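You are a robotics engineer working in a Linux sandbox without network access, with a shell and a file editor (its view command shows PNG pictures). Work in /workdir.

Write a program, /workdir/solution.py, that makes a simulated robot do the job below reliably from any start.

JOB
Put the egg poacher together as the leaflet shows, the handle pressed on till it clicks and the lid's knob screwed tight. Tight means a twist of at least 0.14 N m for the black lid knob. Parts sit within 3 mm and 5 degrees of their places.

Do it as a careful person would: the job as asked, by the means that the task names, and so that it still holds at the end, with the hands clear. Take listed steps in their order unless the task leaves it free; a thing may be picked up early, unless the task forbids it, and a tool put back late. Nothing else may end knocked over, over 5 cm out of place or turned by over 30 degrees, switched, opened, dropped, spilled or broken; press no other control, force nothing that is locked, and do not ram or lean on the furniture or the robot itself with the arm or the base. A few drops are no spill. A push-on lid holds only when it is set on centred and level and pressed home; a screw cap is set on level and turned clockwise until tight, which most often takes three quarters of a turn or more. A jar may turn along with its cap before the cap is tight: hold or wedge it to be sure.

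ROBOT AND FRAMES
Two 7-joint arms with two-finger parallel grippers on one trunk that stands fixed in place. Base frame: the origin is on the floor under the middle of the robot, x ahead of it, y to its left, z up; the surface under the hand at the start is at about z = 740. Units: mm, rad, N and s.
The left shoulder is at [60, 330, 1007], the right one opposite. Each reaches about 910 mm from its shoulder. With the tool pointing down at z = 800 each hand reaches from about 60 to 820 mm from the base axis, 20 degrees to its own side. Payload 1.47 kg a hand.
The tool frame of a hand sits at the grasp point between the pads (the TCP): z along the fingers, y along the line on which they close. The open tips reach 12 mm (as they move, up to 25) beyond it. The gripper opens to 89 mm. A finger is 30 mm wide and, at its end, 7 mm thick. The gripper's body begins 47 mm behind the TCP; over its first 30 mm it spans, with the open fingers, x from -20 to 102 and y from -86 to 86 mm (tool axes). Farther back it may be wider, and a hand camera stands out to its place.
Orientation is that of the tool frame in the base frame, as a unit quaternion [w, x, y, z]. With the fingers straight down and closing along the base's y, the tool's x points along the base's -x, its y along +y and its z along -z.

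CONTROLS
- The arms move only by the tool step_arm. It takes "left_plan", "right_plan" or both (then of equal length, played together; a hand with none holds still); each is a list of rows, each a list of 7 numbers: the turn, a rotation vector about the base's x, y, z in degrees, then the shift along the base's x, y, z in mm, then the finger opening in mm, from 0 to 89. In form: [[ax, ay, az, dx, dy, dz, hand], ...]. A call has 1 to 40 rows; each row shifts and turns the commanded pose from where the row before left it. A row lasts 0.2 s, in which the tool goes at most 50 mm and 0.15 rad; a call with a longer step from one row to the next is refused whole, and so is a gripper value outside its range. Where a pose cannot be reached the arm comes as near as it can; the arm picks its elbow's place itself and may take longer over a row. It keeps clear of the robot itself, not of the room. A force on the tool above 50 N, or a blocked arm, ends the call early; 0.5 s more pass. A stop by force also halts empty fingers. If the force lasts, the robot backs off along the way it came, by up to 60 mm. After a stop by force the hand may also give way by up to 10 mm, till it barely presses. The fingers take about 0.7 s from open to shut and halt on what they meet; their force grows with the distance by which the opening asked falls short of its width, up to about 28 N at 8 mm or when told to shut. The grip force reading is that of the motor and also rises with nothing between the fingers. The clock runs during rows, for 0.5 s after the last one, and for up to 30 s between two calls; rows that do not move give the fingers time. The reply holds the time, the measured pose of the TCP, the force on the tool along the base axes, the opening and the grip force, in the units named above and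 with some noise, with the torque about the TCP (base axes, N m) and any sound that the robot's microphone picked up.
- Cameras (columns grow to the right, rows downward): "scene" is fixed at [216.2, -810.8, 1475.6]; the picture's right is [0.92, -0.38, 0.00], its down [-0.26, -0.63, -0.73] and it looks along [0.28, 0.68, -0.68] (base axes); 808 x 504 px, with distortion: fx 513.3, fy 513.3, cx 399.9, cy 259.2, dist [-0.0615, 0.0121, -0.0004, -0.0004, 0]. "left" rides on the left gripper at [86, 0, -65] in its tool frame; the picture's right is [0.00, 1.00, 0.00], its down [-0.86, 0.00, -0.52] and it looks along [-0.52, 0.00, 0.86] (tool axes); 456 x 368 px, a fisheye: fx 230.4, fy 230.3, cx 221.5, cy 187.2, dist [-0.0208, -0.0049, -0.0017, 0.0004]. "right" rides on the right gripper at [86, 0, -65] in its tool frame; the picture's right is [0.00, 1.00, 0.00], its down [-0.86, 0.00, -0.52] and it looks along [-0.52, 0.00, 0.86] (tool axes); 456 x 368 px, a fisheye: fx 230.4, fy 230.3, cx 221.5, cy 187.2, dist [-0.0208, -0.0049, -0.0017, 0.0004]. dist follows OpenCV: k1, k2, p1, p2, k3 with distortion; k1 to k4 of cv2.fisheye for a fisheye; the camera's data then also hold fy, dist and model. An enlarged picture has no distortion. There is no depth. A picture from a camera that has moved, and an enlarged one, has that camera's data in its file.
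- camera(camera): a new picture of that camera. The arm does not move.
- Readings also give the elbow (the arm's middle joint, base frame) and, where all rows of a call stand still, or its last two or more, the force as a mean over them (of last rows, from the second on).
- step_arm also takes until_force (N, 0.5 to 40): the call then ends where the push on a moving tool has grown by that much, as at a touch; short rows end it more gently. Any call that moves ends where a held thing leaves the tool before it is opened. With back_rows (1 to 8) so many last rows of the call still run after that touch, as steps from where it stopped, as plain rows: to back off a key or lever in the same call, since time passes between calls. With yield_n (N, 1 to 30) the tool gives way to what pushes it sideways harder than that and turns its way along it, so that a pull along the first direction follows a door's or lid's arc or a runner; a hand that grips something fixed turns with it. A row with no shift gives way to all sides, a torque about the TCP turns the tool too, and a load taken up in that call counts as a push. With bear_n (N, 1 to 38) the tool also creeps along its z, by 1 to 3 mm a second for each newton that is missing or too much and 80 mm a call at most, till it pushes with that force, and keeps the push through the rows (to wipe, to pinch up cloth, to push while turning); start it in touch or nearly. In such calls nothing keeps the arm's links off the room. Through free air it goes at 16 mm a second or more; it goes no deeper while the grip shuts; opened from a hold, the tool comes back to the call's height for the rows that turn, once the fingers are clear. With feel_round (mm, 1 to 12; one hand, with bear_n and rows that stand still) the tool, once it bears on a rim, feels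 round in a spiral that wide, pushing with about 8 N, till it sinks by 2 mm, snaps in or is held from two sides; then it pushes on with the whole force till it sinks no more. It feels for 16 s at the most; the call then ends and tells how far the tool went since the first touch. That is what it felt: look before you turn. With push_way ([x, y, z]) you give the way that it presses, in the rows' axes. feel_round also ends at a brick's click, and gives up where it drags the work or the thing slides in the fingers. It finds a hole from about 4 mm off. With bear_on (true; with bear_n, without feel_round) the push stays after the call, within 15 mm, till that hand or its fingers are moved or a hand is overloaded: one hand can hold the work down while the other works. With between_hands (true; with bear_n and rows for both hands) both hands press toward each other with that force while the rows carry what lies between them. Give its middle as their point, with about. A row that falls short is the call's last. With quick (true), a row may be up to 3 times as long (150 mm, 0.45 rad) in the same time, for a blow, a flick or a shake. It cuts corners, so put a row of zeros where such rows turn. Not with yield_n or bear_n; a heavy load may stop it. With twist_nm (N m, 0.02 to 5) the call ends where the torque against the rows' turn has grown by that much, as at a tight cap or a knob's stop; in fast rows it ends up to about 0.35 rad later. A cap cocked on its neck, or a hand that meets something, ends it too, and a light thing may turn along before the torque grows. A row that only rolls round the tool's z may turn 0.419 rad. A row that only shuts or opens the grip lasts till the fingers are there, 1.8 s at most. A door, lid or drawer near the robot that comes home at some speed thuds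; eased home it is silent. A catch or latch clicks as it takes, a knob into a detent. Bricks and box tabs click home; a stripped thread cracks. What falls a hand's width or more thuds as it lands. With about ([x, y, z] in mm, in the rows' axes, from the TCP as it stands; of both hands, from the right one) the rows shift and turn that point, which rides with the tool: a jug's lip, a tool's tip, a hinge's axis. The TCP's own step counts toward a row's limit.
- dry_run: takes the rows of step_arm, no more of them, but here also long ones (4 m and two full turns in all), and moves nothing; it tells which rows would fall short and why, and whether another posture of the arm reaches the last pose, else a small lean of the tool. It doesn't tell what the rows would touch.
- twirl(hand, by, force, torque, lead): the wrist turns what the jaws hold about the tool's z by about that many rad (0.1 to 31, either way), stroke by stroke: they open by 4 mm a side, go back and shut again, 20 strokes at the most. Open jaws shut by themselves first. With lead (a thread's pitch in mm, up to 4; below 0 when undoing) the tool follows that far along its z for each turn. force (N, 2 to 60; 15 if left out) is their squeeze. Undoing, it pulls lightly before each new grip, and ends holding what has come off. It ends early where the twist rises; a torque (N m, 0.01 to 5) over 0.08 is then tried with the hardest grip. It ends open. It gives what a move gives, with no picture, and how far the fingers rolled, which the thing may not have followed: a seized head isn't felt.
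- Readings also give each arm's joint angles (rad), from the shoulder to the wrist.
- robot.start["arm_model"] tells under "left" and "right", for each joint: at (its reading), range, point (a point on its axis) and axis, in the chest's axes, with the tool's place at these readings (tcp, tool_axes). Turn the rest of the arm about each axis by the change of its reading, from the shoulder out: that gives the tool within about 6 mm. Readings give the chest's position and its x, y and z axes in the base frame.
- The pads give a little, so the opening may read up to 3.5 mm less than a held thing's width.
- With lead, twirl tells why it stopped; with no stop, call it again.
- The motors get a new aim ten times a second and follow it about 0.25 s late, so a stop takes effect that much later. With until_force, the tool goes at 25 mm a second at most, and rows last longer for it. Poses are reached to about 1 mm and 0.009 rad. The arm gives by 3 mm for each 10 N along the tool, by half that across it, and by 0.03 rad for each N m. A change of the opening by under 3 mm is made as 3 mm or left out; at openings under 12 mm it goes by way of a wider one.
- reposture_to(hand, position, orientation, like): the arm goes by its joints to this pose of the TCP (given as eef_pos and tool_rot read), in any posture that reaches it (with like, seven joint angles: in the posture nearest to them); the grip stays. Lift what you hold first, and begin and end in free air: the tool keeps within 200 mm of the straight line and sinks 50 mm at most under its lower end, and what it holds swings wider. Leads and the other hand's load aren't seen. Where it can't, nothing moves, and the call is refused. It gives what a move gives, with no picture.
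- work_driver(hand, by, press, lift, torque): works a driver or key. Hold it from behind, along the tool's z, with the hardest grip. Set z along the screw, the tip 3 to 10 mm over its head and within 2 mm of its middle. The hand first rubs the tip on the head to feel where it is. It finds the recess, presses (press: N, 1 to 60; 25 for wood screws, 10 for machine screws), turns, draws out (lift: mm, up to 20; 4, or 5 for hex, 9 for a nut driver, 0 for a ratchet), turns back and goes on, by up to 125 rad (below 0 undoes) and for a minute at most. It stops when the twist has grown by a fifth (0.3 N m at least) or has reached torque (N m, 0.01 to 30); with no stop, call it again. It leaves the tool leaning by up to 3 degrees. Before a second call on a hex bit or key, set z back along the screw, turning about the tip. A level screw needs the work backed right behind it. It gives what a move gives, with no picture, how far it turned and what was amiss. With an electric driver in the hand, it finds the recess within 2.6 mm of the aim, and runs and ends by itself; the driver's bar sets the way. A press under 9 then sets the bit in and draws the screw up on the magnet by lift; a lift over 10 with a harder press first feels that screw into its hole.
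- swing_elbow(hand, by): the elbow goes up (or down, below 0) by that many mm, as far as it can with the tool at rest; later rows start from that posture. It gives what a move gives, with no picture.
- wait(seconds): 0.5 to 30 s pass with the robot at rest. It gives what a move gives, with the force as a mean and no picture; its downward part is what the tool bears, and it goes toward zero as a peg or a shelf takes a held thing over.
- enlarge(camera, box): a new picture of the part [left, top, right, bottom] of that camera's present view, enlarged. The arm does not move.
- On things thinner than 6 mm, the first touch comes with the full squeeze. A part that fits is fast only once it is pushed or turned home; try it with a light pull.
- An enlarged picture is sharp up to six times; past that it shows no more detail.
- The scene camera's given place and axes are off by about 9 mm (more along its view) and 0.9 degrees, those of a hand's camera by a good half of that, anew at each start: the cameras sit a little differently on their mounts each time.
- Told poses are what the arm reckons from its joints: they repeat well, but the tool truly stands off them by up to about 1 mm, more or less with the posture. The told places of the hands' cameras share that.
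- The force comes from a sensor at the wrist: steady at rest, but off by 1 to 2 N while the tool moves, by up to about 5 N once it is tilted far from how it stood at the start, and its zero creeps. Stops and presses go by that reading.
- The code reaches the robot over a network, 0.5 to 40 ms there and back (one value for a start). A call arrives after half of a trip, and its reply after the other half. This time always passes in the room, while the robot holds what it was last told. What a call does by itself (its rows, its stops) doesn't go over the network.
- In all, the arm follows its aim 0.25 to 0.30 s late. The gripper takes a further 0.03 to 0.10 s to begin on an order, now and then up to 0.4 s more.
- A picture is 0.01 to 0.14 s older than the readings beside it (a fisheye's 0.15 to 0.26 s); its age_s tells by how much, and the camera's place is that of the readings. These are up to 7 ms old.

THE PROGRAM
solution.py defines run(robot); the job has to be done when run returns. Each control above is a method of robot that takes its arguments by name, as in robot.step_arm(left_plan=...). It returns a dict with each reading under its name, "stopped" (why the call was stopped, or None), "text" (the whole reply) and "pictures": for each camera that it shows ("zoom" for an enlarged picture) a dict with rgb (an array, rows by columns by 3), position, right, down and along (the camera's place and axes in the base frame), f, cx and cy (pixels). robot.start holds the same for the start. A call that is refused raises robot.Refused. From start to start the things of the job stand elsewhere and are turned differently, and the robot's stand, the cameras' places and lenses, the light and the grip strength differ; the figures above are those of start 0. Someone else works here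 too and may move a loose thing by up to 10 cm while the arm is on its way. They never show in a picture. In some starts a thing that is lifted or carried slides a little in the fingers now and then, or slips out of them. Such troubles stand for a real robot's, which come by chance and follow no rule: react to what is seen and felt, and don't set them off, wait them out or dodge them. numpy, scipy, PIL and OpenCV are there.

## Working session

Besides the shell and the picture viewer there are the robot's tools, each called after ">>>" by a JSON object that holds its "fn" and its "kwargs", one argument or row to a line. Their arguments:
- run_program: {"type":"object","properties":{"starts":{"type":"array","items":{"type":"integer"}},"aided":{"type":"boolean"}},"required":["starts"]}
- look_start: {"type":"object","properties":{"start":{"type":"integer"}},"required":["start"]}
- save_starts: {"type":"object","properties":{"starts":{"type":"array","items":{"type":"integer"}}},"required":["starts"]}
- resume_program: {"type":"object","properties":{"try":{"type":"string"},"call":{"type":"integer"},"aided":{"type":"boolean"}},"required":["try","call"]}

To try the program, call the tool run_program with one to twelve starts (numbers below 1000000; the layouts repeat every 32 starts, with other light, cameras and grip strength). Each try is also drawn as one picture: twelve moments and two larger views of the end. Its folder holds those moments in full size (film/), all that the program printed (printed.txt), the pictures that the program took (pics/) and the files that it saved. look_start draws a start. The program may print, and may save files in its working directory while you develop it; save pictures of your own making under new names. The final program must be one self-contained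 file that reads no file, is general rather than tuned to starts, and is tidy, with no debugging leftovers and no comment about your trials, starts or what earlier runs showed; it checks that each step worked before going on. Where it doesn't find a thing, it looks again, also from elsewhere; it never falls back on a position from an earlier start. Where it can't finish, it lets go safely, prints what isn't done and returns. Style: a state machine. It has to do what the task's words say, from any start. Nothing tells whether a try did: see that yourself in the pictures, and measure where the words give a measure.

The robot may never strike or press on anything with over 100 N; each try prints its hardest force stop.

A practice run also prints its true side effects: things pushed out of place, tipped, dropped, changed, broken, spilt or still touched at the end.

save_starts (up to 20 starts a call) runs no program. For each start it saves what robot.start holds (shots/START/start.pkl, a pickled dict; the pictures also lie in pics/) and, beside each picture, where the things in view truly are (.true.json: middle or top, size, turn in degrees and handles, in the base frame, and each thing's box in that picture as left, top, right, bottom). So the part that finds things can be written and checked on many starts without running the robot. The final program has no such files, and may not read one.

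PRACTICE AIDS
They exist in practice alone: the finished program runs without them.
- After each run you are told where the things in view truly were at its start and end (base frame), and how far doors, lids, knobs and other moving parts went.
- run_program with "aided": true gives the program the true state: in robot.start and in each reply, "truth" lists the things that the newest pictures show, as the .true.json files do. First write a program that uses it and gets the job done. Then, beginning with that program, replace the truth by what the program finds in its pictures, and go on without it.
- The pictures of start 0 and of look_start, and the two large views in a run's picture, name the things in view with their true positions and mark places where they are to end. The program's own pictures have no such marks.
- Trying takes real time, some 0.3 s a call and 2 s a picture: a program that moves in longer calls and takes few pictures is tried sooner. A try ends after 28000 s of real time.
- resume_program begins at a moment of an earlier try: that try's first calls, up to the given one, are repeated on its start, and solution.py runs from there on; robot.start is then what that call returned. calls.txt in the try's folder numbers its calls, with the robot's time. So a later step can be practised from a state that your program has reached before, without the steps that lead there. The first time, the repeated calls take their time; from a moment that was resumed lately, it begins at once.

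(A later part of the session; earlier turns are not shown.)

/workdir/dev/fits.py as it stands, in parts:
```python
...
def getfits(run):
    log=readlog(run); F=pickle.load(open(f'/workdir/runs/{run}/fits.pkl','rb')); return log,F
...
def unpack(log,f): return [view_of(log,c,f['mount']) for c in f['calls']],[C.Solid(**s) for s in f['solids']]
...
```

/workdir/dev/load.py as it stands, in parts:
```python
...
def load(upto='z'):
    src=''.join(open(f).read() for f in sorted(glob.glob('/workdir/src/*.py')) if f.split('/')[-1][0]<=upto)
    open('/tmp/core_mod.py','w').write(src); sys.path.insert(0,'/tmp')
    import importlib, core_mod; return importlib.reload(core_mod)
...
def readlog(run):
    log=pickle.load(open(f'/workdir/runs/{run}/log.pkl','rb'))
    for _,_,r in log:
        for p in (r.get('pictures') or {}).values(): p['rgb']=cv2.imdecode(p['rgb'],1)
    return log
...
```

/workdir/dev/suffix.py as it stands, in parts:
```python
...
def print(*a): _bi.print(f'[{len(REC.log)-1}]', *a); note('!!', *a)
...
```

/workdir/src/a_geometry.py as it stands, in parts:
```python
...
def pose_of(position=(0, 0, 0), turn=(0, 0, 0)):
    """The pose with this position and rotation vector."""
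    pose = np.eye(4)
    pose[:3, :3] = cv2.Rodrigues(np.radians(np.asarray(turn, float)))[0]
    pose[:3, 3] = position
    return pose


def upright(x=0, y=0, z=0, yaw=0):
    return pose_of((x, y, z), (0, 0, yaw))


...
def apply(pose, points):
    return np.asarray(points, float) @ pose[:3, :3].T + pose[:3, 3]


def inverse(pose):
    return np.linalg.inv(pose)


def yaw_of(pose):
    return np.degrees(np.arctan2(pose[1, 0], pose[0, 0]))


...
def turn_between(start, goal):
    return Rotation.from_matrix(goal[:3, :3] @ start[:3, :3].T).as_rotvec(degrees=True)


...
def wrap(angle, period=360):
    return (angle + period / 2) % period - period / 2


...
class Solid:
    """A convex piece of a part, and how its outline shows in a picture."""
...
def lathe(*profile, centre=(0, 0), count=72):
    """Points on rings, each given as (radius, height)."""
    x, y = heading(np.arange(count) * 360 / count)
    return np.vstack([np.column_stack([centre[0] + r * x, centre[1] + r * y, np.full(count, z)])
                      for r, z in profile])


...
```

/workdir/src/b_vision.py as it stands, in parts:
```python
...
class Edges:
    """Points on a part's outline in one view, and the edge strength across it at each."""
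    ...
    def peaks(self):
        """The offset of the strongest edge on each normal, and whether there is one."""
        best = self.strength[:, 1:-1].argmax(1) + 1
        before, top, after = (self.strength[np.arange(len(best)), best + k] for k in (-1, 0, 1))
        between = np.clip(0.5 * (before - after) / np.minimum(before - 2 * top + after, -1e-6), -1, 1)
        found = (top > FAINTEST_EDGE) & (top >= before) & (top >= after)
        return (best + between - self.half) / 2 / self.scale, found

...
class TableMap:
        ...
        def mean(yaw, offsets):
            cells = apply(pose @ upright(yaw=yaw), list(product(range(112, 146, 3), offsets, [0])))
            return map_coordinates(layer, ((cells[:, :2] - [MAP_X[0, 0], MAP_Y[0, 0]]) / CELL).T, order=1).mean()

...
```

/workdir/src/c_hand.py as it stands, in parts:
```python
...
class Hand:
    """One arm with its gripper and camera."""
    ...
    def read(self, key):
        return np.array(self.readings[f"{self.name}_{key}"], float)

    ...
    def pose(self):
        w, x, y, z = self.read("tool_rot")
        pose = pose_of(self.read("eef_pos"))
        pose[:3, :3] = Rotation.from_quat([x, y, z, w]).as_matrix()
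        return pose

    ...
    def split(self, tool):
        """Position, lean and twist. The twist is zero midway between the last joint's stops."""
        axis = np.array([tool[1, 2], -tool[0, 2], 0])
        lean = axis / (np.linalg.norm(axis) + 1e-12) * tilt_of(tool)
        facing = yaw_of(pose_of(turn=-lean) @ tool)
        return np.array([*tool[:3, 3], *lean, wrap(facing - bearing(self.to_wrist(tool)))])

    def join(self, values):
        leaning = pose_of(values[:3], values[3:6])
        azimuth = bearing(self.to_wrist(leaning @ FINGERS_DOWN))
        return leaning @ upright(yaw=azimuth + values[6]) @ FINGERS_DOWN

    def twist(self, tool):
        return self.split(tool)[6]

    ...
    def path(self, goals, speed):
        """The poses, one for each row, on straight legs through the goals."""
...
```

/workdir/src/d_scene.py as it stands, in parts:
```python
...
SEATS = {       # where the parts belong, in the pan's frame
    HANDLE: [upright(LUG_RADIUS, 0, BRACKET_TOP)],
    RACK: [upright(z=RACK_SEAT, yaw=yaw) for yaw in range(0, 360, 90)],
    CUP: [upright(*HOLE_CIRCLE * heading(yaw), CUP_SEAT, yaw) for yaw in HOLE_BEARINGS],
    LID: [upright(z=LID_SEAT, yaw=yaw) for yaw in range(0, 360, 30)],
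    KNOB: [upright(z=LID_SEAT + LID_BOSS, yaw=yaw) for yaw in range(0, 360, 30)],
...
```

```bash
cd /workdir && cut -c1-170 runs/018_start5/notes.txt | grep -v '^ \|^Trace' | sed -n '5,200p'
```

```text
[21] == CALIBRATE
[31] calibrated on rack 0.74 [1.96 1.18 7.99] [ 0.32 -0.41 -0.23] z 740.09 err [-0.3 -0.   0.1] yaw 0.7
[34]     left hand out of reach, approached as far as the arm can row 1
[45] calibrated on lid 0.85 [0.22 0.36 9.71] [-0.23  0.27  0.25] z 740.13 err [-0.5  1.2  0.8]
[45] map [[1037, -693], [187, -690], [191, 622], [1041, 619]] leaflet (array([805.,   2.]), 0) [('pan', 590, -30), ('lid', 560, 225), ('rack', 578, -282), ('handle', 540,
[45] == HOOK_HANDLE
[49]   fit#0 inspect handle q 0.74 n 257 moved [  2.5 -10.1  -0.4] [ 0.   0.  -0.4] err [-0.3 -0.5 -0.4] yaw 0.6
[49] handle direct 0.2 right f0 p0 a0 s0 -> [ 674. -130.] yaw -50
[51]   fit#1 measure_pan pan q 0.97 n 211 moved [ 0.2 -1.4 -0.5] [0.  0.  0.6] err [-0.7  0.1 -0.5] yaw 0.6
[54]   fit#2 confirm handle q 0.86 n 193 moved [-0.  -0.1 -0. ] [ 0.  0. -0.] err [-0.4 -0.5 -0.4] yaw 0.6
[59]   fit#3 measure_load handle q 1.00 n 32 moved [-0.5 -0.2  0.1] [ 0.  -0.1 -0. ] err [-0.5 -0.2  0. ] yaw -0.5
[63]   fit#4 hook_handle pan q 0.50 n 293 moved [-0.1 -0.8 -0.1] [ 0.   0.  -0.1] err [-1.4 -0.3 -0.6] yaw 0.5
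[64]   fit#5 measure_load handle q 1.00 n 32 moved [ 0.1 -0.2  0. ] [ 0.  -0.1 -0. ] err [-1.1  0.1 -0. ] yaw -0.4
[68] poke [0. 0.] height 11.5 at [-0.29  0.12]
[74] poke [-0.5  0. ] height 1.9 at [-0.62  0.66]
[77] == PRESS_HANDLE
[77] press left 74 0 23 0
[81]     left hand out of reach, approached as far as the arm can row 1
[86] head at 1.4
[87]    heard snap
[87] pressed snap [-14.2  -4.1  34.8] [-1.3  1.1 18.6] [3.6 0.6 0.1]
[90] == SEAT_RACK
[93]   fit#6 inspect rack q 0.94 n 688 moved [ 0.  -0.6  0. ] [0.  0.  0.7] err [-0.5 -0.1  0. ] yaw 0.7
[93] rack direct 0.0 right f0 p0 a0 s0 -> [588. -32.] yaw 41
[95]   fit#7 measure_pan pan q 0.75 n 212 moved [ 1.2  1.2 -0.2] [0. 0. 1.] err [-0.4 -0.2 -0.8] yaw 0.5
[98]   fit#8 confirm rack q 0.90 n 604 moved [-0.1 -0.2  0.1] [0.  0.  0.1] err [-0.6 -0.3  0.1] yaw 0.7
[103]   fit#9 measure_load rack q 0.88 n 406 moved [ 0.1 -0.8  0.2] [-0.1  0.  -0.1] err [-0.  -0.4  0.2] yaw 0.6
[106] put rack: touched True at 1.4
[111]   fit#10 measure_seated rack q 0.97 n 549 moved [-1.   0.4  0.7] [0.  0.  0.4] err [-0.9 -0.  -0.1] yaw 0.9
[111] rack off by 1.2 mm 0.4 deg
[111] == SEAT_CUP
[114]   fit#11 inspect cup q 0.00 n 153 moved [0. 0. 0.] [0. 0. 0.] err [-19.5 -77.5   0.6] yaw -11.0
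[114] !! SEAT_CUP: the cup is not where it was expected
[114] == RECOVER
[116] == SURVEY
[117]     left hand out of reach, approached as far as the arm can row 1
[135] map [[1035, -684], [186, -680], [192, 623], [1041, 619]] leaflet (array([808., -10.]), 0) [('pan', 590, -30), ('lid', 560, 225), ('cup', 762, 452), ('cup', 735, 312
[135] == SEAT_CUP
[137]     left hand out of reach, approached as far as the arm can row 1
[139]   fit#12 inspect cup q 1.00 n 150 moved [ 0.  -0.1 -0.6] [0.  0.  0.6] err [-0.4  0.7 -0.1] yaw -0.0
[139] cup direct 0.4 left f0 p0 a0 s0 -> [587. -84.] yaw -93
[141]   fit#13 measure_pan pan q 0.75 n 211 moved [ 0.8 -0.4 -0.3] [ 0.   0.  -2.9] err [-1.  -0.1 -0.3] yaw -1.9
[144]   fit#14 confirm cup q 0.82 n 118 moved [-0.4  0.4 -0.1] [0. 0. 0.] err [-0.6  1.2 -0.2] yaw -0.0
[149]   fit#15 measure_load cup q 0.59 n 74 moved [-0.4  0.3  0.2] [-0.   0.3 -0. ] err [-1.3  0.4 -0.7] yaw -0.0
[152]   fit#16 measure_load cup q 0.88 n 77 moved [-0.3 -0.4 -0.1] [-0.1 -0.3  0. ] err [ 0.7  1.3 -0.6] yaw -0.7
[154] put cup: touched True at 4.3
[159]   fit#17 measure_seated cup q 0.92 n 143 moved [-0.1  0.  -0.5] [ 0.   0.  -1.1] err [-0.8  1.4 -0.3] yaw 0.1
[159] cup off by 1.2 mm 0.0 deg
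[159] == SEAT_CUP
[161]   fit#18 inspect cup q 0.99 n 146 moved [ 0.1 -0.  -0.6] [0.  0.  0.7] err [-0.7  0.8 -0.1] yaw -0.3
[161] cup direct 1.5 left f180 p0 a0 s0 -> [536. -25.] yaw 174
[164]   fit#19 confirm cup q 0.80 n 162 moved [ 0.1 -0.1 -0. ] [0. 0. 0.] err [-0.8  0.9 -0.1] yaw -0.3
[169]   fit#20 measure_load cup q 0.88 n 120 moved [-0.3 -0.3 -0.3] [-0.   0.3 -0.1] err [-0.6  0.5 -1.2] yaw -0.4
[171]   fit#21 measure_load cup q 0.88 n 121 moved [-0.2 -0.3 -0.1] [-0.  -0.2 -0.1] err [-1.2  1.  -0.6] yaw -0.2
[173] put cup: touched True at 3.1
[178]   fit#22 measure_seated cup q 0.85 n 150 moved [ 0.   0.  -0.2] [0. 0. 2.] err [-0.7  1.2 -0.1] yaw -0.1
[178] cup off by 0.6 mm 0.8 deg
[178] == SEAT_CUP
[180]   fit#23 inspect cup q 0.90 n 146 moved [-0.2  0.1 -0.7] [0.  0.  1.6] err [-0.5  0.1 -0.2] yaw 0.9
[180] cup direct 0.2 left f0 p0 a0 s0 -> [596.  23.] yaw 84
[183]   fit#24 confirm cup q 0.85 n 119 moved [-0.1 -0.6 -0.1] [0. 0. 0.] err [ 0.2  0.1 -0.3] yaw 0.9
[188]   fit#25 measure_load cup q 0.94 n 78 moved [-0.2 -0.  -0.1] [-0.  -0.1 -0. ] err [ 0.   0.5 -0.8] yaw 1.0
[190]   fit#26 measure_load cup q 0.28 n 76 moved [ 4.7 -0.  -0.7] [-0.  -1.4  0. ] err [ 0.3  4.8 -1.1] yaw 1.3
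[190] !! SEAT_CUP: the cup is not where it was expected
[190] == RECOVER
[194]   fit#27 measure_load cup q 1.00 n 80 moved [-1.1  0.3  0. ] [ 0.   0.1 -0. ] err [-1.3  1.4 -0.2] yaw 1.2
[196] put cup: touched True at -0.6
[199] == SURVEY
[209]     right hand out of reach, approached as far as the arm can row 1
[217] map [[1038, -682], [187, -680], [191, 622], [1041, 619]] leaflet (array([805.,   2.]), 3) [('pan', 592, -30), ('lid', 560, 225), ('cup', 762, 455), ('cup', 432, 28)
[217] == SEAT_CUP
[219]     left hand out of reach, approached as far as the arm can row 1
[221]   fit#28 inspect cup q 1.00 n 133 moved [-0.2 -0.  -0.6] [ 0.   0.  -0.6] err [-1.1  0.9 -0.1] yaw 0.0
[221] cup direct 0.3 left f0 p0 a0 s0 -> [597.  24.] yaw 85
[223]   fit#29 measure_pan pan q 0.79 n 216 moved [-0.9 -2.6 -0.5] [0.  0.  1.2] err [-0.7  0.4 -0.5] yaw 0.2
[226]   fit#30 confirm cup q 0.81 n 119 moved [ 0.5  0.2 -0.1] [0. 0. 0.] err [-0.6  0.8 -0.2] yaw 0.0
[231]   fit#31 measure_load cup q 1.00 n 75 moved [-0.3  0.4 -0.1] [ 0.1 -0.2 -0. ] err [-1.5  1.2 -1. ] yaw 0.0
[234]   fit#32 measure_load cup q 0.55 n 75 moved [ 0.9 -0.1  0.2] [-0.1  1.   0. ] err [ 0.  -0.5 -1. ] yaw 6.3
[236] put cup: touched True at 4.2
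[241]   fit#33 measure_seated cup q 0.99 n 140 moved [-0.1 -0.  -0.3] [0.  0.  0.5] err [-0.   0.1 -0.4] yaw -0.3
[241] cup off by 0.7 mm 7.5 deg
[241] cup direct 0.1 left f0 p0 a0 s0 -> [593.  23.] yaw 86
[244]   fit#34 confirm cup q 0.85 n 117 moved [-0.  -0.2  0. ] [ 0.  0. -0.] err [ 0.2  0.1 -0.4] yaw -0.3
[247] !! SEAT_CUP: the fingers did not get hold of the cup
<run_path>.Trouble: stopped in row 3 (left hand): the held thing left the tool; the commanded pose is now the measured one
[248] !! end; cpu 20
```

```bash
cd /workdir/dev && cat > cmd.py <<'EOF'
from load import *
import sys
C=load(); np.set_printoptions(precision=2,suppress=True,linewidth=220)
log=readlog(sys.argv[1]); h=sys.argv[2]; a,b=int(sys.argv[3]),int(sys.argv[4])
cmd=C.Hand(None,h,log[0][2]).pose
for i,(n,k,r) in enumerate(log[1:],1):
    if 'left_eef_pos' not in r or not (h+'_plan' in k or k.get('hand')==h): continue
    H=C.Hand(None,h,r); P=H.pose
    for row in k.get(h+'_plan',[]):
        cmd[:3,:3]=C.pose_of(turn=row[:3])[:3,:3]@cmd[:3,:3]; cmd[:3,3]+=row[3:6]
    if a<=i<=b: print(i,n[:5],len(k.get(h+'_plan',[])),{q:v for q,v in k.items() if 'plan' not in q and q!='hand'} or '',P[:3,3].round(1),'meas-cmd',(P[:3,3]-cmd[:3,3]).round(2),C.turn_between(cmd,P).round(2),'tw',round(H.twist(P)),'el',H.read('elbow').round(),'F',H.read('contact_force'),[v for q,v in r.items() if 'reach' in q] or '',(r['stopped'] or '')[:130])
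    if r['stopped']: cmd=P.copy()
EOF
python3 cmd.py 018_start1 right 20 100; python3 - <<'EOF'
import sys; sys.path.insert(0,'/workdir/dev')
from load import *
log=readlog('018_start1')
for i in (25,26): print(log[i][0], {k:(np.round(v[:3],1).tolist() if 'plan' in k else v) for k,v in log[i][1].items()}); print('\n'.join(l for l in log[i][2]['text'].split('\n') if not l.startswith(('left','chest'))))
EOF
```

```text
20 step_ 12  [ 519.3 -307.2  910. ] meas-cmd [-0.41 -0.58  0.3 ] [-0.19 -0.09 -0.05] tw -138 el [ 122. -320. 1298.] F [0. 0. 0.]  
22 step_ 16  [ 530.5 -275.8  919.3] meas-cmd [-0.21 -0.45 -0.4 ] [-0.03  0.11  0.12] tw -52 el [ 131. -312. 1296.] F [0.  0.  0.2]  
24 step_ 10  [ 429.8 -332.6  990.4] meas-cmd [-0.41 -1.08 -0.  ] [ 0.13  0.17 -0.15] tw 0 el [  13. -406. 1291.] F [ 0.   0.1 -0.3]  
26 swing 0 {'by': 100} [ 429.9 -332.6  990.3] meas-cmd [-0.31 -1.08 -0.1 ] [ 0.13  0.17 -0.15] tw 0 el [  10. -377. 1297.] F [0.  0.2 0. ] ['row 1'] 
27 step_ 10  [ 536.5 -381.8  909.6] meas-cmd [-0.62 -0.85 -0.5 ] [-0.03  0.21 -0.07] tw 51 el [ 142. -321. 1293.] F [0.1 0.  0. ]  
29 step_ 16  [ 520.1 -356.   910.1] meas-cmd [ 0.22  0.34 -0.4 ] [-0.06  0.03 -0.05] tw 138 el [ 123. -328. 1298.] F [0.1 0.2 0.1]  
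31 step_ 16  [ 337.  -343.   993.2] meas-cmd [ 0.54  0.01 -0.55] [ 0.11 -0.42 -0.24] tw 23 el [ -91. -355. 1262.] F [-0.1  0.2  0.3]  
32 step_ 6  [ 299.7 -340.1 1009.4] meas-cmd [ 0.24 -0.09 -1.15] [0.18 0.14 0.08] tw 1 el [-125. -335. 1240.] F [0.2 0.  0.1]  
47 step_ 15  [ 614.7 -475.8  890.7] meas-cmd [ 1.16 -1.03 -1.34] [ 0.08 -0.04 -0.05] tw -15 el [ 224. -360. 1254.] F [-0.2  0.3  0.1]  
49 step_ 17  [562.1 -38.7 972.6] meas-cmd [ 0.19 -0.25 -1.24] [ 0.09 -0.11  0.07] tw -30 el [ 201. -263. 1260.] F [0.1 0.2 0. ]  
51 step_ 1  [562.  -38.8 972.6] meas-cmd [ 0.09 -0.35 -1.24] [ 0.09 -0.11  0.07] tw -30 el [ 201. -263. 1260.] F [ 0.1  0.1 -0.1]  
52 step_ 16  [ 714.1 -484.9  827.8] meas-cmd [ 1.36 -0.17 -0.55] [-0.01  0.01  0.27] tw 23 el [ 309. -390. 1159.] F [0.3 0.2 0.4]  
53 step_ 3  [ 712.5 -486.2  826.6] meas-cmd [ 1.04 -1.3  -1.07] [-0.25  0.11 -0.1 ] tw 23 el [ 308. -390. 1161.] F [-0.1  0.1  0. ]  
55 step_ 3  [ 713.2 -484.7  827.6] meas-cmd [ 1.33 -1.01 -0.65] [-0.11 -0.23 -0.03] tw 24 el [ 307. -390. 1161.] F [ 0.2  0.1 -0.1]  
56 step_ 21 {'until_force': 4} [ 712.8 -484.6  768.3] meas-cmd [ 1.22 -0.61 -0.72] [-0.16  0.34  0.05] tw 23 el [ 320. -393. 1137.] F [-0.1  0.1  0.3]  
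57 step_ 1  [ 712.8 -484.7  768.2] meas-cmd [ 1.22 -0.71 -0.82] [-0.03  0.24  0.05] tw 23 el [ 320. -393. 1138.] F [-0.2 -0.1  0.4]  
58 step_ 7  [ 713.1 -484.7  830.1] meas-cmd [ 1.52 -0.71 -1.17] [-0.03  0.24  0.05] tw 23 el [ 308. -390. 1160.] F [ 0.   0.1 -0.9]  
60 step_ 16  [ 634.7 -180.5  851.3] meas-cmd [ 0.94 -0.44 -1.25] [0.22 0.1  0.13] tw 110 el [ 262. -332. 1226.] F [ 0.  -0.4 -1.1]  
61 step_ 4  [ 630.4 -160.6  852.8] meas-cmd [ 1.24 -0.52 -1.23] [ 0.07 -0.09 -0.02] tw 115 el [ 262. -326. 1226.] F [ 0.   0.2 -0.6]  
63 step_ 7  [704.1 -93.9 852.7] meas-cmd [ 0.81 -0.68 -1.31] [ 0.06  0.   -0.02] tw 112 el [ 321. -275. 1140.] F [ 0.   0.2 -1.1]  
66 step_ 6  [ 667.2 -127.5  852.9] meas-cmd [ 0.55 -0.46 -1.14] [-0.24 -0.01  0.15] tw 113 el [ 293. -307. 1190.] F [ 0.   0.2 -1. ]  
67 step_ 3  [ 668.1 -128.   833.2] meas-cmd [ 1.19 -0.74 -1.17] [ 0.07 -0.05 -0.19] tw 113 el [ 298. -308. 1184.] F [-0.1  0.1 -0.8]  
68 step_ 2  [ 667.4 -127.1  832.5] meas-cmd [ 1.14 -0.13 -1.9 ] [-0.04  0.36  0.09] tw 114 el [ 299. -306. 1183.] F [ 0.   0.  -0.9]  
69 step_ 2  [ 667.7 -127.8  834.3] meas-cmd [ 1.38 -0.21 -0.84] [0.13 0.01 0.26] tw 114 el [ 297. -308. 1186.] F [-0.1  0.1 -0.8]  
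70 step_ 2  [ 667.1 -127.4  832.7] meas-cmd [ 1.02  0.11 -1.37] [-0.02  0.05 -0.08] tw 113 el [ 298. -306. 1184.] F [ 0.   0.3 -0.8]  
71 step_ 12 {'until_force': 3} [ 667.5 -128.3  829.6] meas-cmd [ 1.06 -0.47 13.5 ] [-0.13  0.2   0.09] tw 114 el [ 299. -307. 1183.] F [ 0.   0.1 -0.9]  stopped in row 4 (right hand): the force on the tool changed by as much as was asked; the commanded pose now lies on the row's lin
72 step_ 1  [ 667.6 -127.9  832.7] meas-cmd [0.1 0.4 0.1] [-0.  0.  0.] tw 113 el [ 298. -307. 1184.] F [ 0.   0.2 -1.1]  
73 step_ 2  [ 667.1 -127.6  833.1] meas-cmd [ 0.08  0.15 -0.03] [ 0.37 -0.19 -0.34] tw 113 el [ 297. -308. 1185.] F [-0.2  0.2 -0.9]  
74 step_ 13 {'until_force': 3} [ 667.4 -126.9  819.1] meas-cmd [0.35 0.59 4.34] [ 0.08 -0.46 -0.17] tw 113 el [ 301. -306. 1180.] F [-0.2  0.   0.4]  stopped in row 12 (right hand): the force on the tool changed by as much as was asked; the commanded pose now lies on the row's li
75 step_ 1  [ 667.3 -127.   819.6] meas-cmd [-0.1 -0.1  0. ] [ 0.05  0.1  -0.  ] tw 113 el [ 301. -306. 1180.] F [ 0.1  0.  -0.9]  
76 step_ 1  [ 667.3 -127.   819.6] meas-cmd [-0.1 -0.1  0. ] [ 0.05  0.1  -0.  ] tw 113 el [ 301. -306. 1180.] F [-0.1  0.   0.1]  
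77 step_ 3  [ 666.5 -127.   844.7] meas-cmd [-0.9  -0.1   0.24] [ 0.05  0.1  -0.  ] tw 113 el [ 295. -307. 1189.] F [-0.1 -0.1  0.1]  
79 step_ 1  [ 666.6 -127.   844.5] meas-cmd [-0.8  -0.1   0.04] [ 0.05  0.1  -0.  ] tw 113 el [ 295. -307. 1188.] F [ 0.  -0.1  0. ]  
80 step_ 16  [ 404.  -278.9  962.9] meas-cmd [-1.54  0.14  0.22] [ 0.42 -0.17 -0.15] tw 32 el [ -13. -296. 1293.] F [-0.2  0.   0. ]  
81 step_ 9  [ 300.2 -339.4 1010.1] meas-cmd [-1.34  0.74  0.32] [ 0.31 -0.3   0.29] tw 0 el [-114. -241. 1231.] F [0.  0.  0.1]  
85 swing 0 {'by': 100} [ 299.8 -339.2 1010.1] meas-cmd [-1.74  0.94  0.32] [ 0.3  -0.42  0.29] tw 0 el [-122. -280. 1237.] F [0.1 0.1 0. ] ['row 1'] 
86 step_ 17  [ 667.3 -127.3  856.8] meas-cmd [-1.79  0.71  0.26] [ 0.29 -0.17  0.15] tw 23 el [ 287. -292. 1196.] F [-0.1  0.  -0.1]  
87 step_ 16 {'until_force': 4} [ 667.6 -127.3  833.7] meas-cmd [-1.54  0.47  6.09] [0.32 0.08 0.47] tw 24 el [ 293. -292. 1188.] F [ 0.  -0.1  0. ]  stopped in row 15 (right hand): the force on the tool changed by as much as was asked; the commanded pose now lies on the row's li
88 step_ 8 {'bear_n': 34, 'push_way': [0, 0, -1]} [ 671.1 -125.9  832.5] meas-cmd [ 3.5  1.4 -1.2] [-0.22 -0.7   0.11] tw 24 el [ 295. -290. 1185.] F [-12.6  -6.   33.9]  
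89 step_ 4  [ 667.4 -126.9  847.3] meas-cmd [ -0.2   0.4 -26.4] [ 0.08 -0.21 -0.11] tw 24 el [ 289. -292. 1193.] F [ 0.1  0.  -0.1]  
90 step_ 17  [ 299.5 -339.9 1009.5] meas-cmd [ -0.7   0.5 -26.9] [-0.09 -0.21 -0.13] tw 0 el [-122. -281. 1237.] F [ 0.  -0.1 -0.1]  
94 step_ 11  [ 500.8 -329.7  909.6] meas-cmd [ -0.11   1.   -27.1 ] [-0.08 -0.44 -0.13] tw 0 el [ 104. -328. 1301.] F [ 0.  -0.1 -0.1]  
96 step_ 13  [564.8 -50.4 971.1] meas-cmd [  0.32   0.76 -26.92] [-0.13 -0.26 -0.11] tw 1 el [ 213. -286. 1259.] F [-0.1  0.  -0.2]  
98 step_ 1  [564.8 -50.3 971.2] meas-cmd [  0.32   0.86 -26.82] [-0.02 -0.23 -0.11] tw 1 el [ 213. -286. 1259.] F [-0.1 -0.1 -0.2]  
99 step_ 14  [ 532.9 -331.   826.9] meas-cmd [  0.41   1.09 -27.17] [ 0.1   0.04 -0.2 ] tw 7 el [ 175. -344. 1281.] F [0.  0.1 0. ]  
enlarge {'camera': 'right', 'box': [130, 0, 312, 151]}
1.71 times; it has an f, cx and cy of its own
swing_elbow {'hand': 'right', 'by': 100}
time_s: 55.1
right_eef_pos: [429.9, -332.6, 990.3]
right_tool_rot: [-0.002, 1.0, -0.005, -0.001]
right_contact_force: [0.0, 0.2, 0.0]
right_ft_torque: [-0.03, -0.01, 0.0]
right_opening: 88.9
right_grip_force: 0.1
right_joint angles: [0.454, -0.386, -0.408, 2.321, -0.157, 1.182, 0.143]
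right_elbow: [10.1, -377.0, 1297.0]
right hand out of reach, approached as far as the arm can: row 1
```

```bash
cd /workdir/dev && python3 fits.py 018_start1:4,5,18,26,29,48 018_start5:15,26,32,33,3 -c 4
```

```text
(no output)
```

View /tmp/m.png

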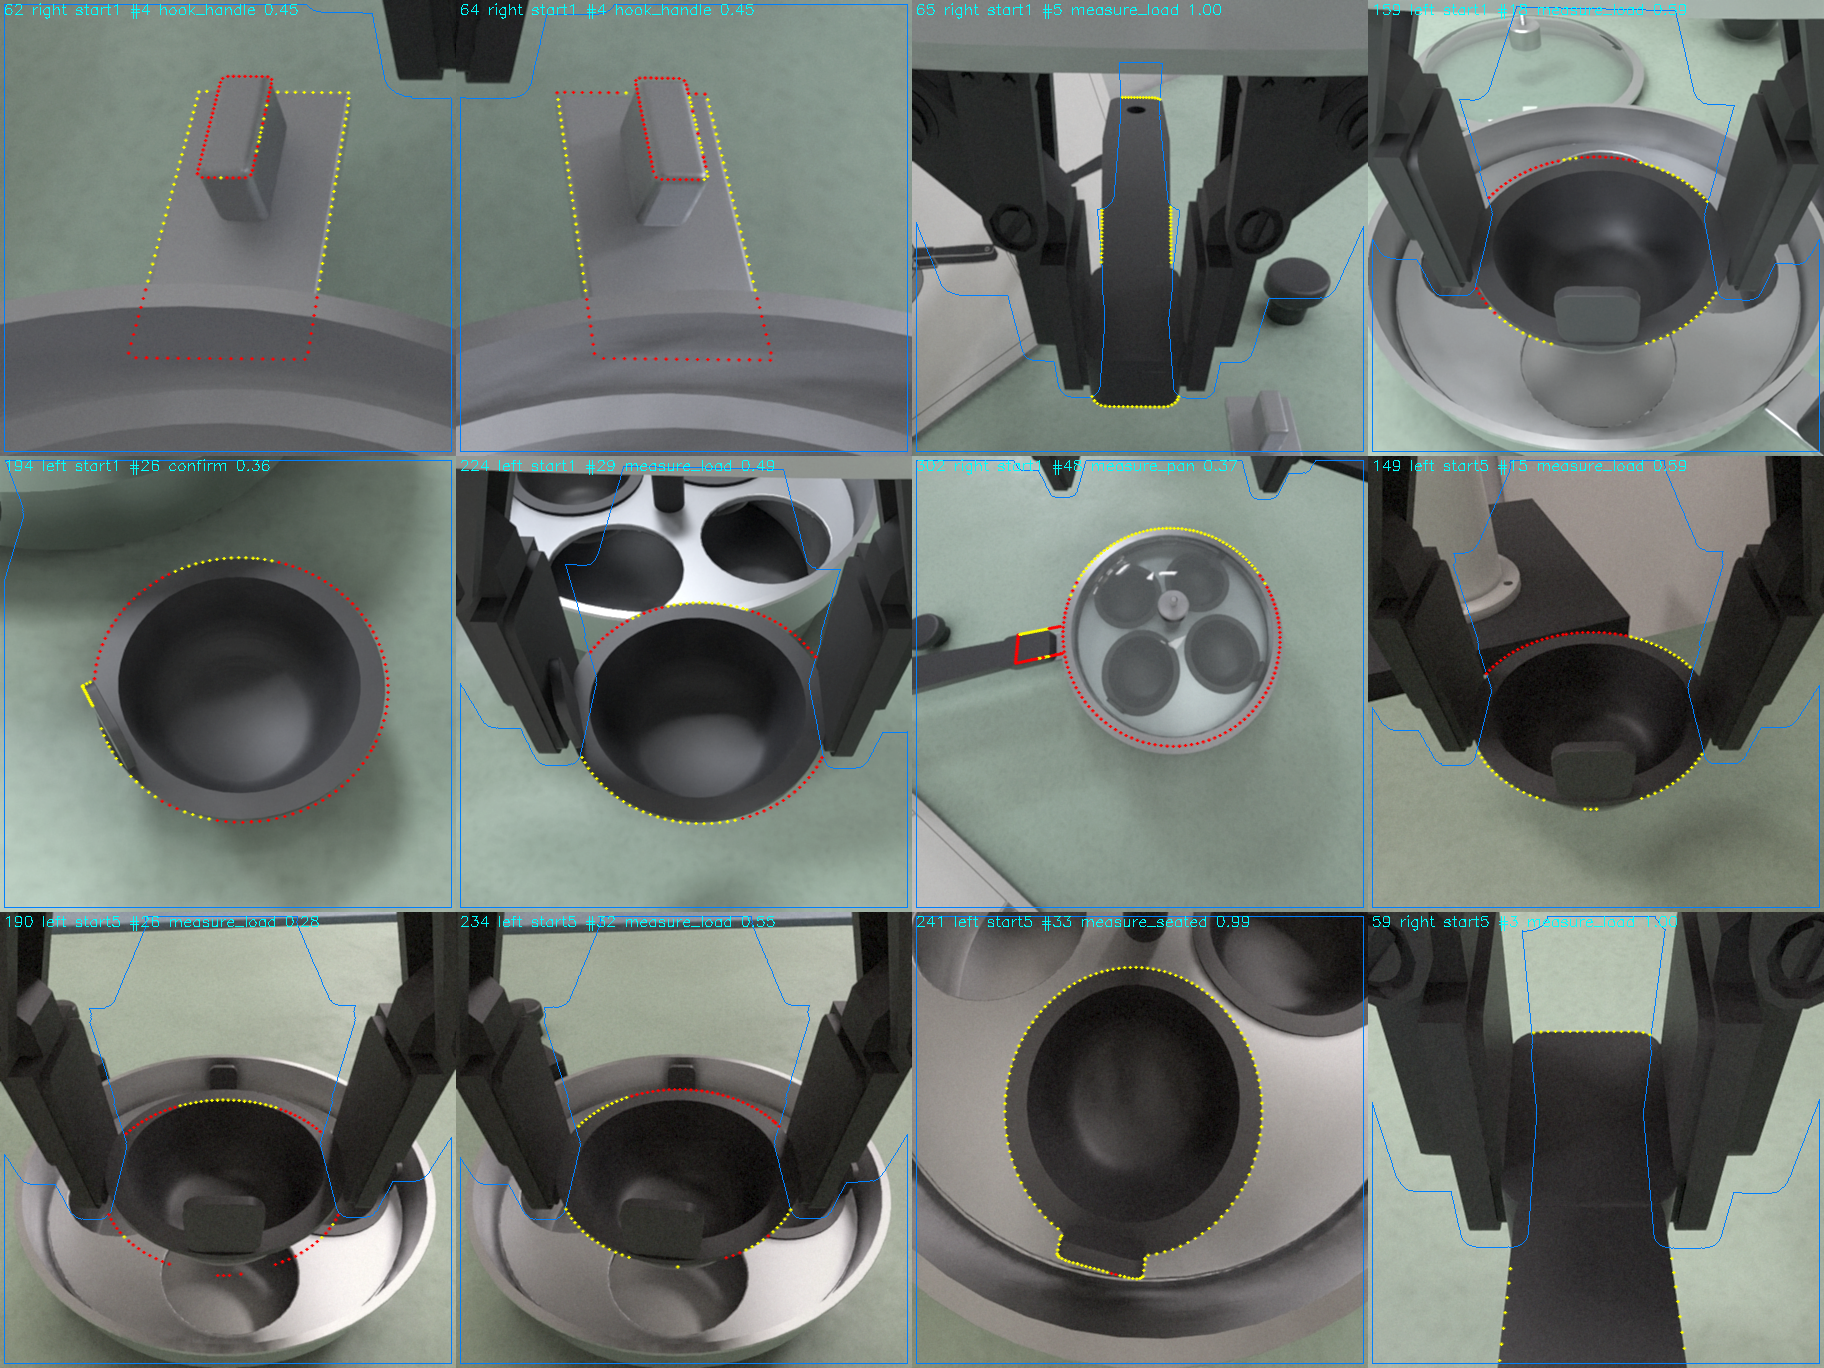

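```bash
cd /workdir/dev && python3 - <<'EOF'
from load import *
C=load(); np.set_printoptions(precision=2,suppress=True,linewidth=220)
log=readlog('018_start5')
print(log[234][2]['truth'][0]); print([t for t in log[234][2]['truth'] if 'cup' in t['name'] and 'rack' not in t['name']][-1])
for i in range(228,249):
    n,k,r=log[i]
    if 'left_eef_pos' not in r: continue
    H=C.Hand(None,'left',r); T=[t for t in r.get('truth',[]) if 'poaching cup' in t['name']]
    t=min(T,key=lambda t:np.linalg.norm(t['centre']-H.pose[:3,3])) if T else None
    pan=[t for t in r['truth'] if 'poaching pan' in t['name']]
    print(i,H.pose[:3,3],H.opening,H.read('contact_force'),t and (C.apply(C.inverse(H.pose),t['centre']),round(C.wrap(t['yaw']-C.yaw_of(H.pose)),1),t['size']),pan and (pan[0]['centre'],pan[0]['yaw']),(r['stopped'] or '')[:60])
for run in('018_start1','018_start5'):
  log=readlog(run)
  for i in range(63,78):
    n,k,r=log[i]
    if 'right_eef_pos' not in r: continue
    g=lambda s:next((t for t in r['truth'] if s in t['name']),None)
    p,h=g('poaching pan'),g('handle')
    if p and h:
        P=C.upright(*p['centre'],p['yaw'])@C.upright(-23.4,0,-32); Hd=C.upright(*h['centre'],h['yaw'])@C.upright(-68.7,0,-9)
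        d=C.inverse(P@C.SEATS[C.HANDLE][0])@Hd; print(run,i,d[:3,3],round(C.yaw_of(d),1),p['centre'],p['yaw'],h['size'],r['right_contact_force'])
EOF
```

```text
{'name': 'steel poaching pan', 'centre': [606.0, -49.0, 772.0], 'size': [250.0, 203.0, 64.0], 'yaw': -49.0, 'tilt': 0, 'foot_top_z': [740.0, 804.0]}
{'name': 'black poaching cup', 'centre': [586.0, -86.0, 781.0], 'size': [72.0, 72.0, 43.0], 'yaw': -96.0, 'tilt': 0, 'foot_top_z': [760.0, 803.0]}
228 [430.2  29.3 777.1] 88.8 [0.  0.1 0.1] (array([ 0.85, -0.13, 16.1 ]), np.float64(0.1), [72.0, 72.0, 43.0]) ([606.0, -49.0, 772.0], -49.0) 
229 [430.6  29.  778.2] 72.0 [-0.5  0.5  2.6] (array([ 0.35, -0.17, 17.2 ]), np.float64(-0.3), [72.0, 72.0, 43.0]) ([606.0, -49.0, 772.0], -49.0) 
230 [430.   29.3 840.6] 72.0 [ 0.1  0.4 -0.6] (array([ 1.02, -0.22, 16.6 ]), np.float64(-0.3), [72.0, 72.0, 43.0]) ([606.0, -49.0, 772.0], -49.0) 
232 [594.7  23.2 866. ] 71.3 [ 0.   0.3 -0.4] (array([ 0.82,  0.2 , 16.  ]), np.float64(-7.1), [72.0, 72.0, 43.0]) ([606.0, -49.0, 772.0], -49.0) 
233 [593.3  24.3 860.3] 71.3 [ 0.  -0.1 -0.5] (array([ 0.82, -0.35, 16.29]), np.float64(-6.5), [72.0, 72.0, 43.0]) ([606.0, -49.0, 772.0], -49.0) 
235 [593.7  22.7 860.4] 71.3 [ 0.1  0.3 -0.4] (array([ 0.16,  0.31, 16.4 ]), np.float64(-6.5), [72.0, 72.0, 43.0]) ([606.0, -49.0, 772.0], -49.0) 
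236 [594.2  22.2 802.6] 71.3 [-0.1 -0.1  0.4] (array([ 0.61, -0.24, 15.61]), np.float64(-6.5), [72.0, 72.0, 43.0]) ([606.0, -49.0, 772.0], -49.0) stopped in row 20 (left hand): the force on the tool changed
237 [594.2  22.2 802.7] 71.3 [-0.4  0.2  0.3] (array([ 0.61, -0.24, 15.71]), np.float64(-6.5), [72.0, 72.0, 43.0]) ([606.0, -49.0, 772.0], -49.0) 
238 [594.2  22.2 802.7] 84.5 [ 0.   0.2 -0.1] (array([ 0.54, -0.24, 21.71]), np.float64(-7.5), [72.0, 72.0, 43.0]) ([606.0, -49.0, 772.0], -49.0) 
239 [593.7  21.6 832.6] 84.5 [-0.4  0.6 -0.1] (array([ 0.83,  0.23, 51.61]), np.float64(-7.5), [72.0, 72.0, 43.0]) ([606.0, -49.0, 772.0], -49.0) 
240 [593.5 -47.1 841.3] 84.5 [-0.1  0.3  0. ] (array([-38.99,  -7.24,  60.28]), np.float64(174.0), [72.0, 72.0, 43.0]) ([606.0, -49.0, 772.0], -49.0) 
242 [593.4 -47.1 841.4] 88.8 [-0.3  0.2 -0.1] (array([-38.99,  -7.14,  60.38]), np.float64(174.0), [72.0, 72.0, 43.0]) ([606.0, -49.0, 772.0], -49.0) 
243 [593.8  22.9 834.5] 88.8 [ 0.   0.2 -0.2] (array([ 0.12,  0.03, 53.5 ]), np.float64(0.3), [72.0, 72.0, 43.0]) ([606.0, -49.0, 772.0], -49.0) 
245 [594.4  23.9 834.4] 88.8 [-0.1  0.2 -0.2] (array([-0.98, -0.37, 53.4 ]), np.float64(0.2), [72.0, 72.0, 43.0]) ([606.0, -49.0, 772.0], -49.0) 
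246 [593.9  22.5 797.3] 88.8 [0.  0.1 0.1] (array([ 0.47,  0.1 , 16.3 ]), np.float64(0.2), [72.0, 72.0, 43.0]) ([606.0, -49.0, 772.0], -49.0) 
247 [601.3  21.1 810.1] 0.0 [ 4.5 -0.5 14.2] (array([ -2.74, -28.79,  27.61]), np.float64(6.4), [72.0, 72.0, 43.0]) ([595.0, -46.0, 772.0], -44.0) 
248 [587.   29.2 841.8] 0.0 [-0.1  0.3 -0.5] (array([ -8.62, -12.02,  60.83]), np.float64(8.5), [72.0, 72.0, 43.0]) ([594.0, -46.0, 772.0], -43.0) stopped in row 3 (left hand): the held thing left the tool; 
018_start1 63 [-0.47 49.54 34.  ] -0.0 [596.0, -47.0, 772.0] -48.0 [173.0, 28.0, 18.0] [0.0, 0.2, -1.1]
018_start1 66 [ 0.04 -0.71 35.  ] -0.0 [596.0, -47.0, 772.0] -48.0 [173.0, 28.0, 18.0] [0.0, 0.2, -1.0]
018_start1 67 [ 1.45 -0.63 15.  ] -0.0 [596.0, -47.0, 772.0] -48.0 [173.0, 28.0, 18.0] [-0.1, 0.1, -0.8]
018_start1 68 [-0.7  -0.04 14.  ] -0.0 [596.0, -47.0, 772.0] -48.0 [173.0, 28.0, 18.0] [0.0, 0.0, -0.9]
018_start1 69 [ 0.71  0.03 16.  ] -0.0 [596.0, -47.0, 772.0] -48.0 [173.0, 28.0, 18.0] [-0.1, 0.1, -0.8]
018_start1 70 [ 0.04 -0.71 15.  ] -0.0 [596.0, -47.0, 772.0] -48.0 [173.0, 28.0, 18.0] [0.0, 0.3, -0.8]
018_start1 71 [ 0.71  0.03 11.  ] -0.0 [596.0, -48.0, 772.0] -48.0 [173.0, 28.0, 18.0] [0.0, 0.1, -0.9]
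018_start1 72 [-0.03  0.7  14.  ] -0.0 [596.0, -48.0, 772.0] -48.0 [173.0, 28.0, 18.0] [0.0, 0.2, -1.1]
018_start1 73 [-0.7  -0.04 14.  ] -0.0 [596.0, -48.0, 772.0] -48.0 [173.0, 28.0, 18.0] [-0.2, 0.2, -0.9]
018_start1 74 [-1.45  0.63  1.  ] -0.0 [596.0, -48.0, 772.0] -48.0 [173.0, 28.0, 18.0] [-0.2, 0.0, 0.4]
018_start1 75 [-1.45  0.63  2.  ] -0.0 [596.0, -48.0, 772.0] -48.0 [173.0, 28.0, 18.0] [0.1, 0.0, -0.9]
018_start1 76 [-1.45  0.63  1.  ] -0.0 [596.0, -48.0, 772.0] -48.0 [173.0, 28.0, 18.0] [-0.1, 0.0, 0.1]
018_start1 77 [-1.45  0.63  1.  ] -0.0 [596.0, -48.0, 772.0] -48.0 [173.0, 28.0, 18.0] [-0.1, -0.1, 0.1]
018_start5 65 [ 0.34 -0.   34.  ] 1.0 [605.0, -49.0, 772.0] -50.0 [173.0, 28.0, 18.0] [-0.2, 0.0, -0.9]
018_start5 66 [ 0.34 -0.   15.  ] 1.0 [605.0, -49.0, 772.0] -50.0 [173.0, 28.0, 18.0] [-0.1, -0.1, -0.6]
018_start5 67 [ 0.34 -0.   15.  ] 1.0 [605.0, -49.0, 772.0] -50.0 [173.0, 28.0, 18.0] [-0.1, -0.1, -0.6]
018_start5 68 [-0.3  -0.77 11.  ] 1.0 [605.0, -49.0, 772.0] -50.0 [173.0, 28.0, 18.0] [-0.3, -0.1, -0.7]
018_start5 69 [-0.3  -0.77 14.  ] 1.0 [605.0, -49.0, 772.0] -50.0 [173.0, 28.0, 18.0] [-0.2, 0.0, -0.8]
018_start5 70 [-0.43  0.64 14.  ] 1.0 [605.0, -49.0, 772.0] -50.0 [173.0, 28.0, 18.0] [-0.4, -0.1, -0.8]
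018_start5 71 [-0.3  -0.77 16.  ] 1.0 [605.0, -49.0, 772.0] -50.0 [173.0, 28.0, 18.0] [0.0, 0.1, -0.7]
018_start5 72 [-0.43  0.64 15.  ] 1.0 [605.0, -49.0, 772.0] -50.0 [173.0, 28.0, 18.0] [-0.2, 0.0, -0.8]
018_start5 73 [ 0.45 -0.21 14.  ] -0.0 [605.0, -49.0, 772.0] -50.0 [173.0, 28.0, 18.0] [-0.2, -0.2, -0.7]
018_start5 74 [-0.43  0.64  1.  ] 1.0 [605.0, -49.0, 772.0] -50.0 [173.0, 28.0, 18.0] [-0.6, -0.1, 0.8]
018_start5 75 [-1.07 -0.13  1.  ] 1.0 [605.0, -49.0, 772.0] -50.0 [173.0, 28.0, 18.0] [-0.2, -0.3, 0.2]
018_start5 76 [-1.07 -0.13  1.  ] 1.0 [605.0, -49.0, 772.0] -50.0 [173.0, 28.0, 18.0] [-0.1, 0.0, 0.1]
018_start5 77 [-1.07 -0.13  1.  ] 1.0 [605.0, -49.0, 772.0] -50.0 [173.0, 28.0, 18.0] [-0.3, -0.1, -0.1]
```

```bash
cd /workdir/dev && python3 - <<'EOF'
from fits import *
np.set_printoptions(precision=2,suppress=True,linewidth=220)
for run in('018_start1','018_start5'):
    log,F=getfits(run)
    for i,f in enumerate(F):
        if f['kind']=='cup' and f['q']>.7 and f['who'] in('inspect','measure_seated','confirm'):
            vs,_=unpack(log,f); out=[]
            for r in (36,30):
                e=C.Edges(vs[0],[C.Solid(C.lathe((r,27)),'light',1)],f['pose'],1.5); off,found=e.peaks(); out+=[round(float(np.median(off[found]))+r,2),round(found.mean(),2)]
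            print(i,f['who'],out,end=' | ')
EOF
python3 fits.py 018_start5:4,8,9,10 018_start1:45,46,44,13,47,3 -c 4
```

```text
14 inspect [35.64, np.float64(0.79), 29.67, np.float64(1.0)] | 16 confirm [35.89, np.float64(0.81), 29.79, np.float64(0.88)] | 19 measure_seated [36.0, np.float64(0.98), 29.96, np.float64(0.99)] | 20 inspect [35.77, np.float64(0.81), 29.71, np.float64(0.95)] | 21 confirm [35.86, np.float64(0.76), 29.83, np.float64(0.8)] | 24 measure_seated [36.0, np.float64(0.91), 29.95, np.float64(0.95)] | 25 inspect [35.84, np.float64(0.81), 29.8, np.float64(1.0)] | 27 inspect [35.88, np.float64(0.9), 29.79, np.float64(1.0)] | 31 inspect [35.72, np.float64(1.0), 29.69, np.float64(1.0)] | 33 confirm [36.06, np.float64(0.85), 30.01, np.float64(0.89)] | 36 measure_seated [35.91, np.float64(0.97), 29.87, np.float64(0.97)] | 37 inspect [35.8, np.float64(0.81), 29.73, np.float64(0.92)] | 39 confirm [35.85, np.float64(0.88), 29.77, np.float64(0.88)] | 42 measure_seated [35.96, np.float64(1.0), 29.91, np.float64(0.91)] | 12 inspect [35.89, np.float64(0.93), 29.82, np.float64(0.99)] | 14 confirm [35.92, np.float64(0.82), 29.89, np.float64(0.89)] | 17 measure_seated [35.94, np.float64(0.97), 29.9, np.float64(1.0)] | 18 inspect [35.89, np.float64(0.91), 29.8, np.float64(1.0)] | 19 confirm [35.96, np.float64(0.75), 29.91, np.float64(0.86)] | 22 measure_seated [35.95, np.float64(0.91), 29.9, np.float64(0.99)] | 23 inspect [35.8, np.float64(0.84), 29.74, np.float64(0.92)] | 24 confirm [35.95, np.float64(0.94), 29.9, np.float64(0.79)] | 28 inspect [35.86, np.float64(0.96), 29.81, np.float64(1.0)] | 30 confirm [35.92, np.float64(0.83), 29.88, np.float64(0.83)] | 33 measure_seated [35.95, np.float64(0.98), 29.89, np.float64(0.91)] | 34 confirm [36.01, np.float64(0.96), 29.95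, np.float64(0.88)] | 
```

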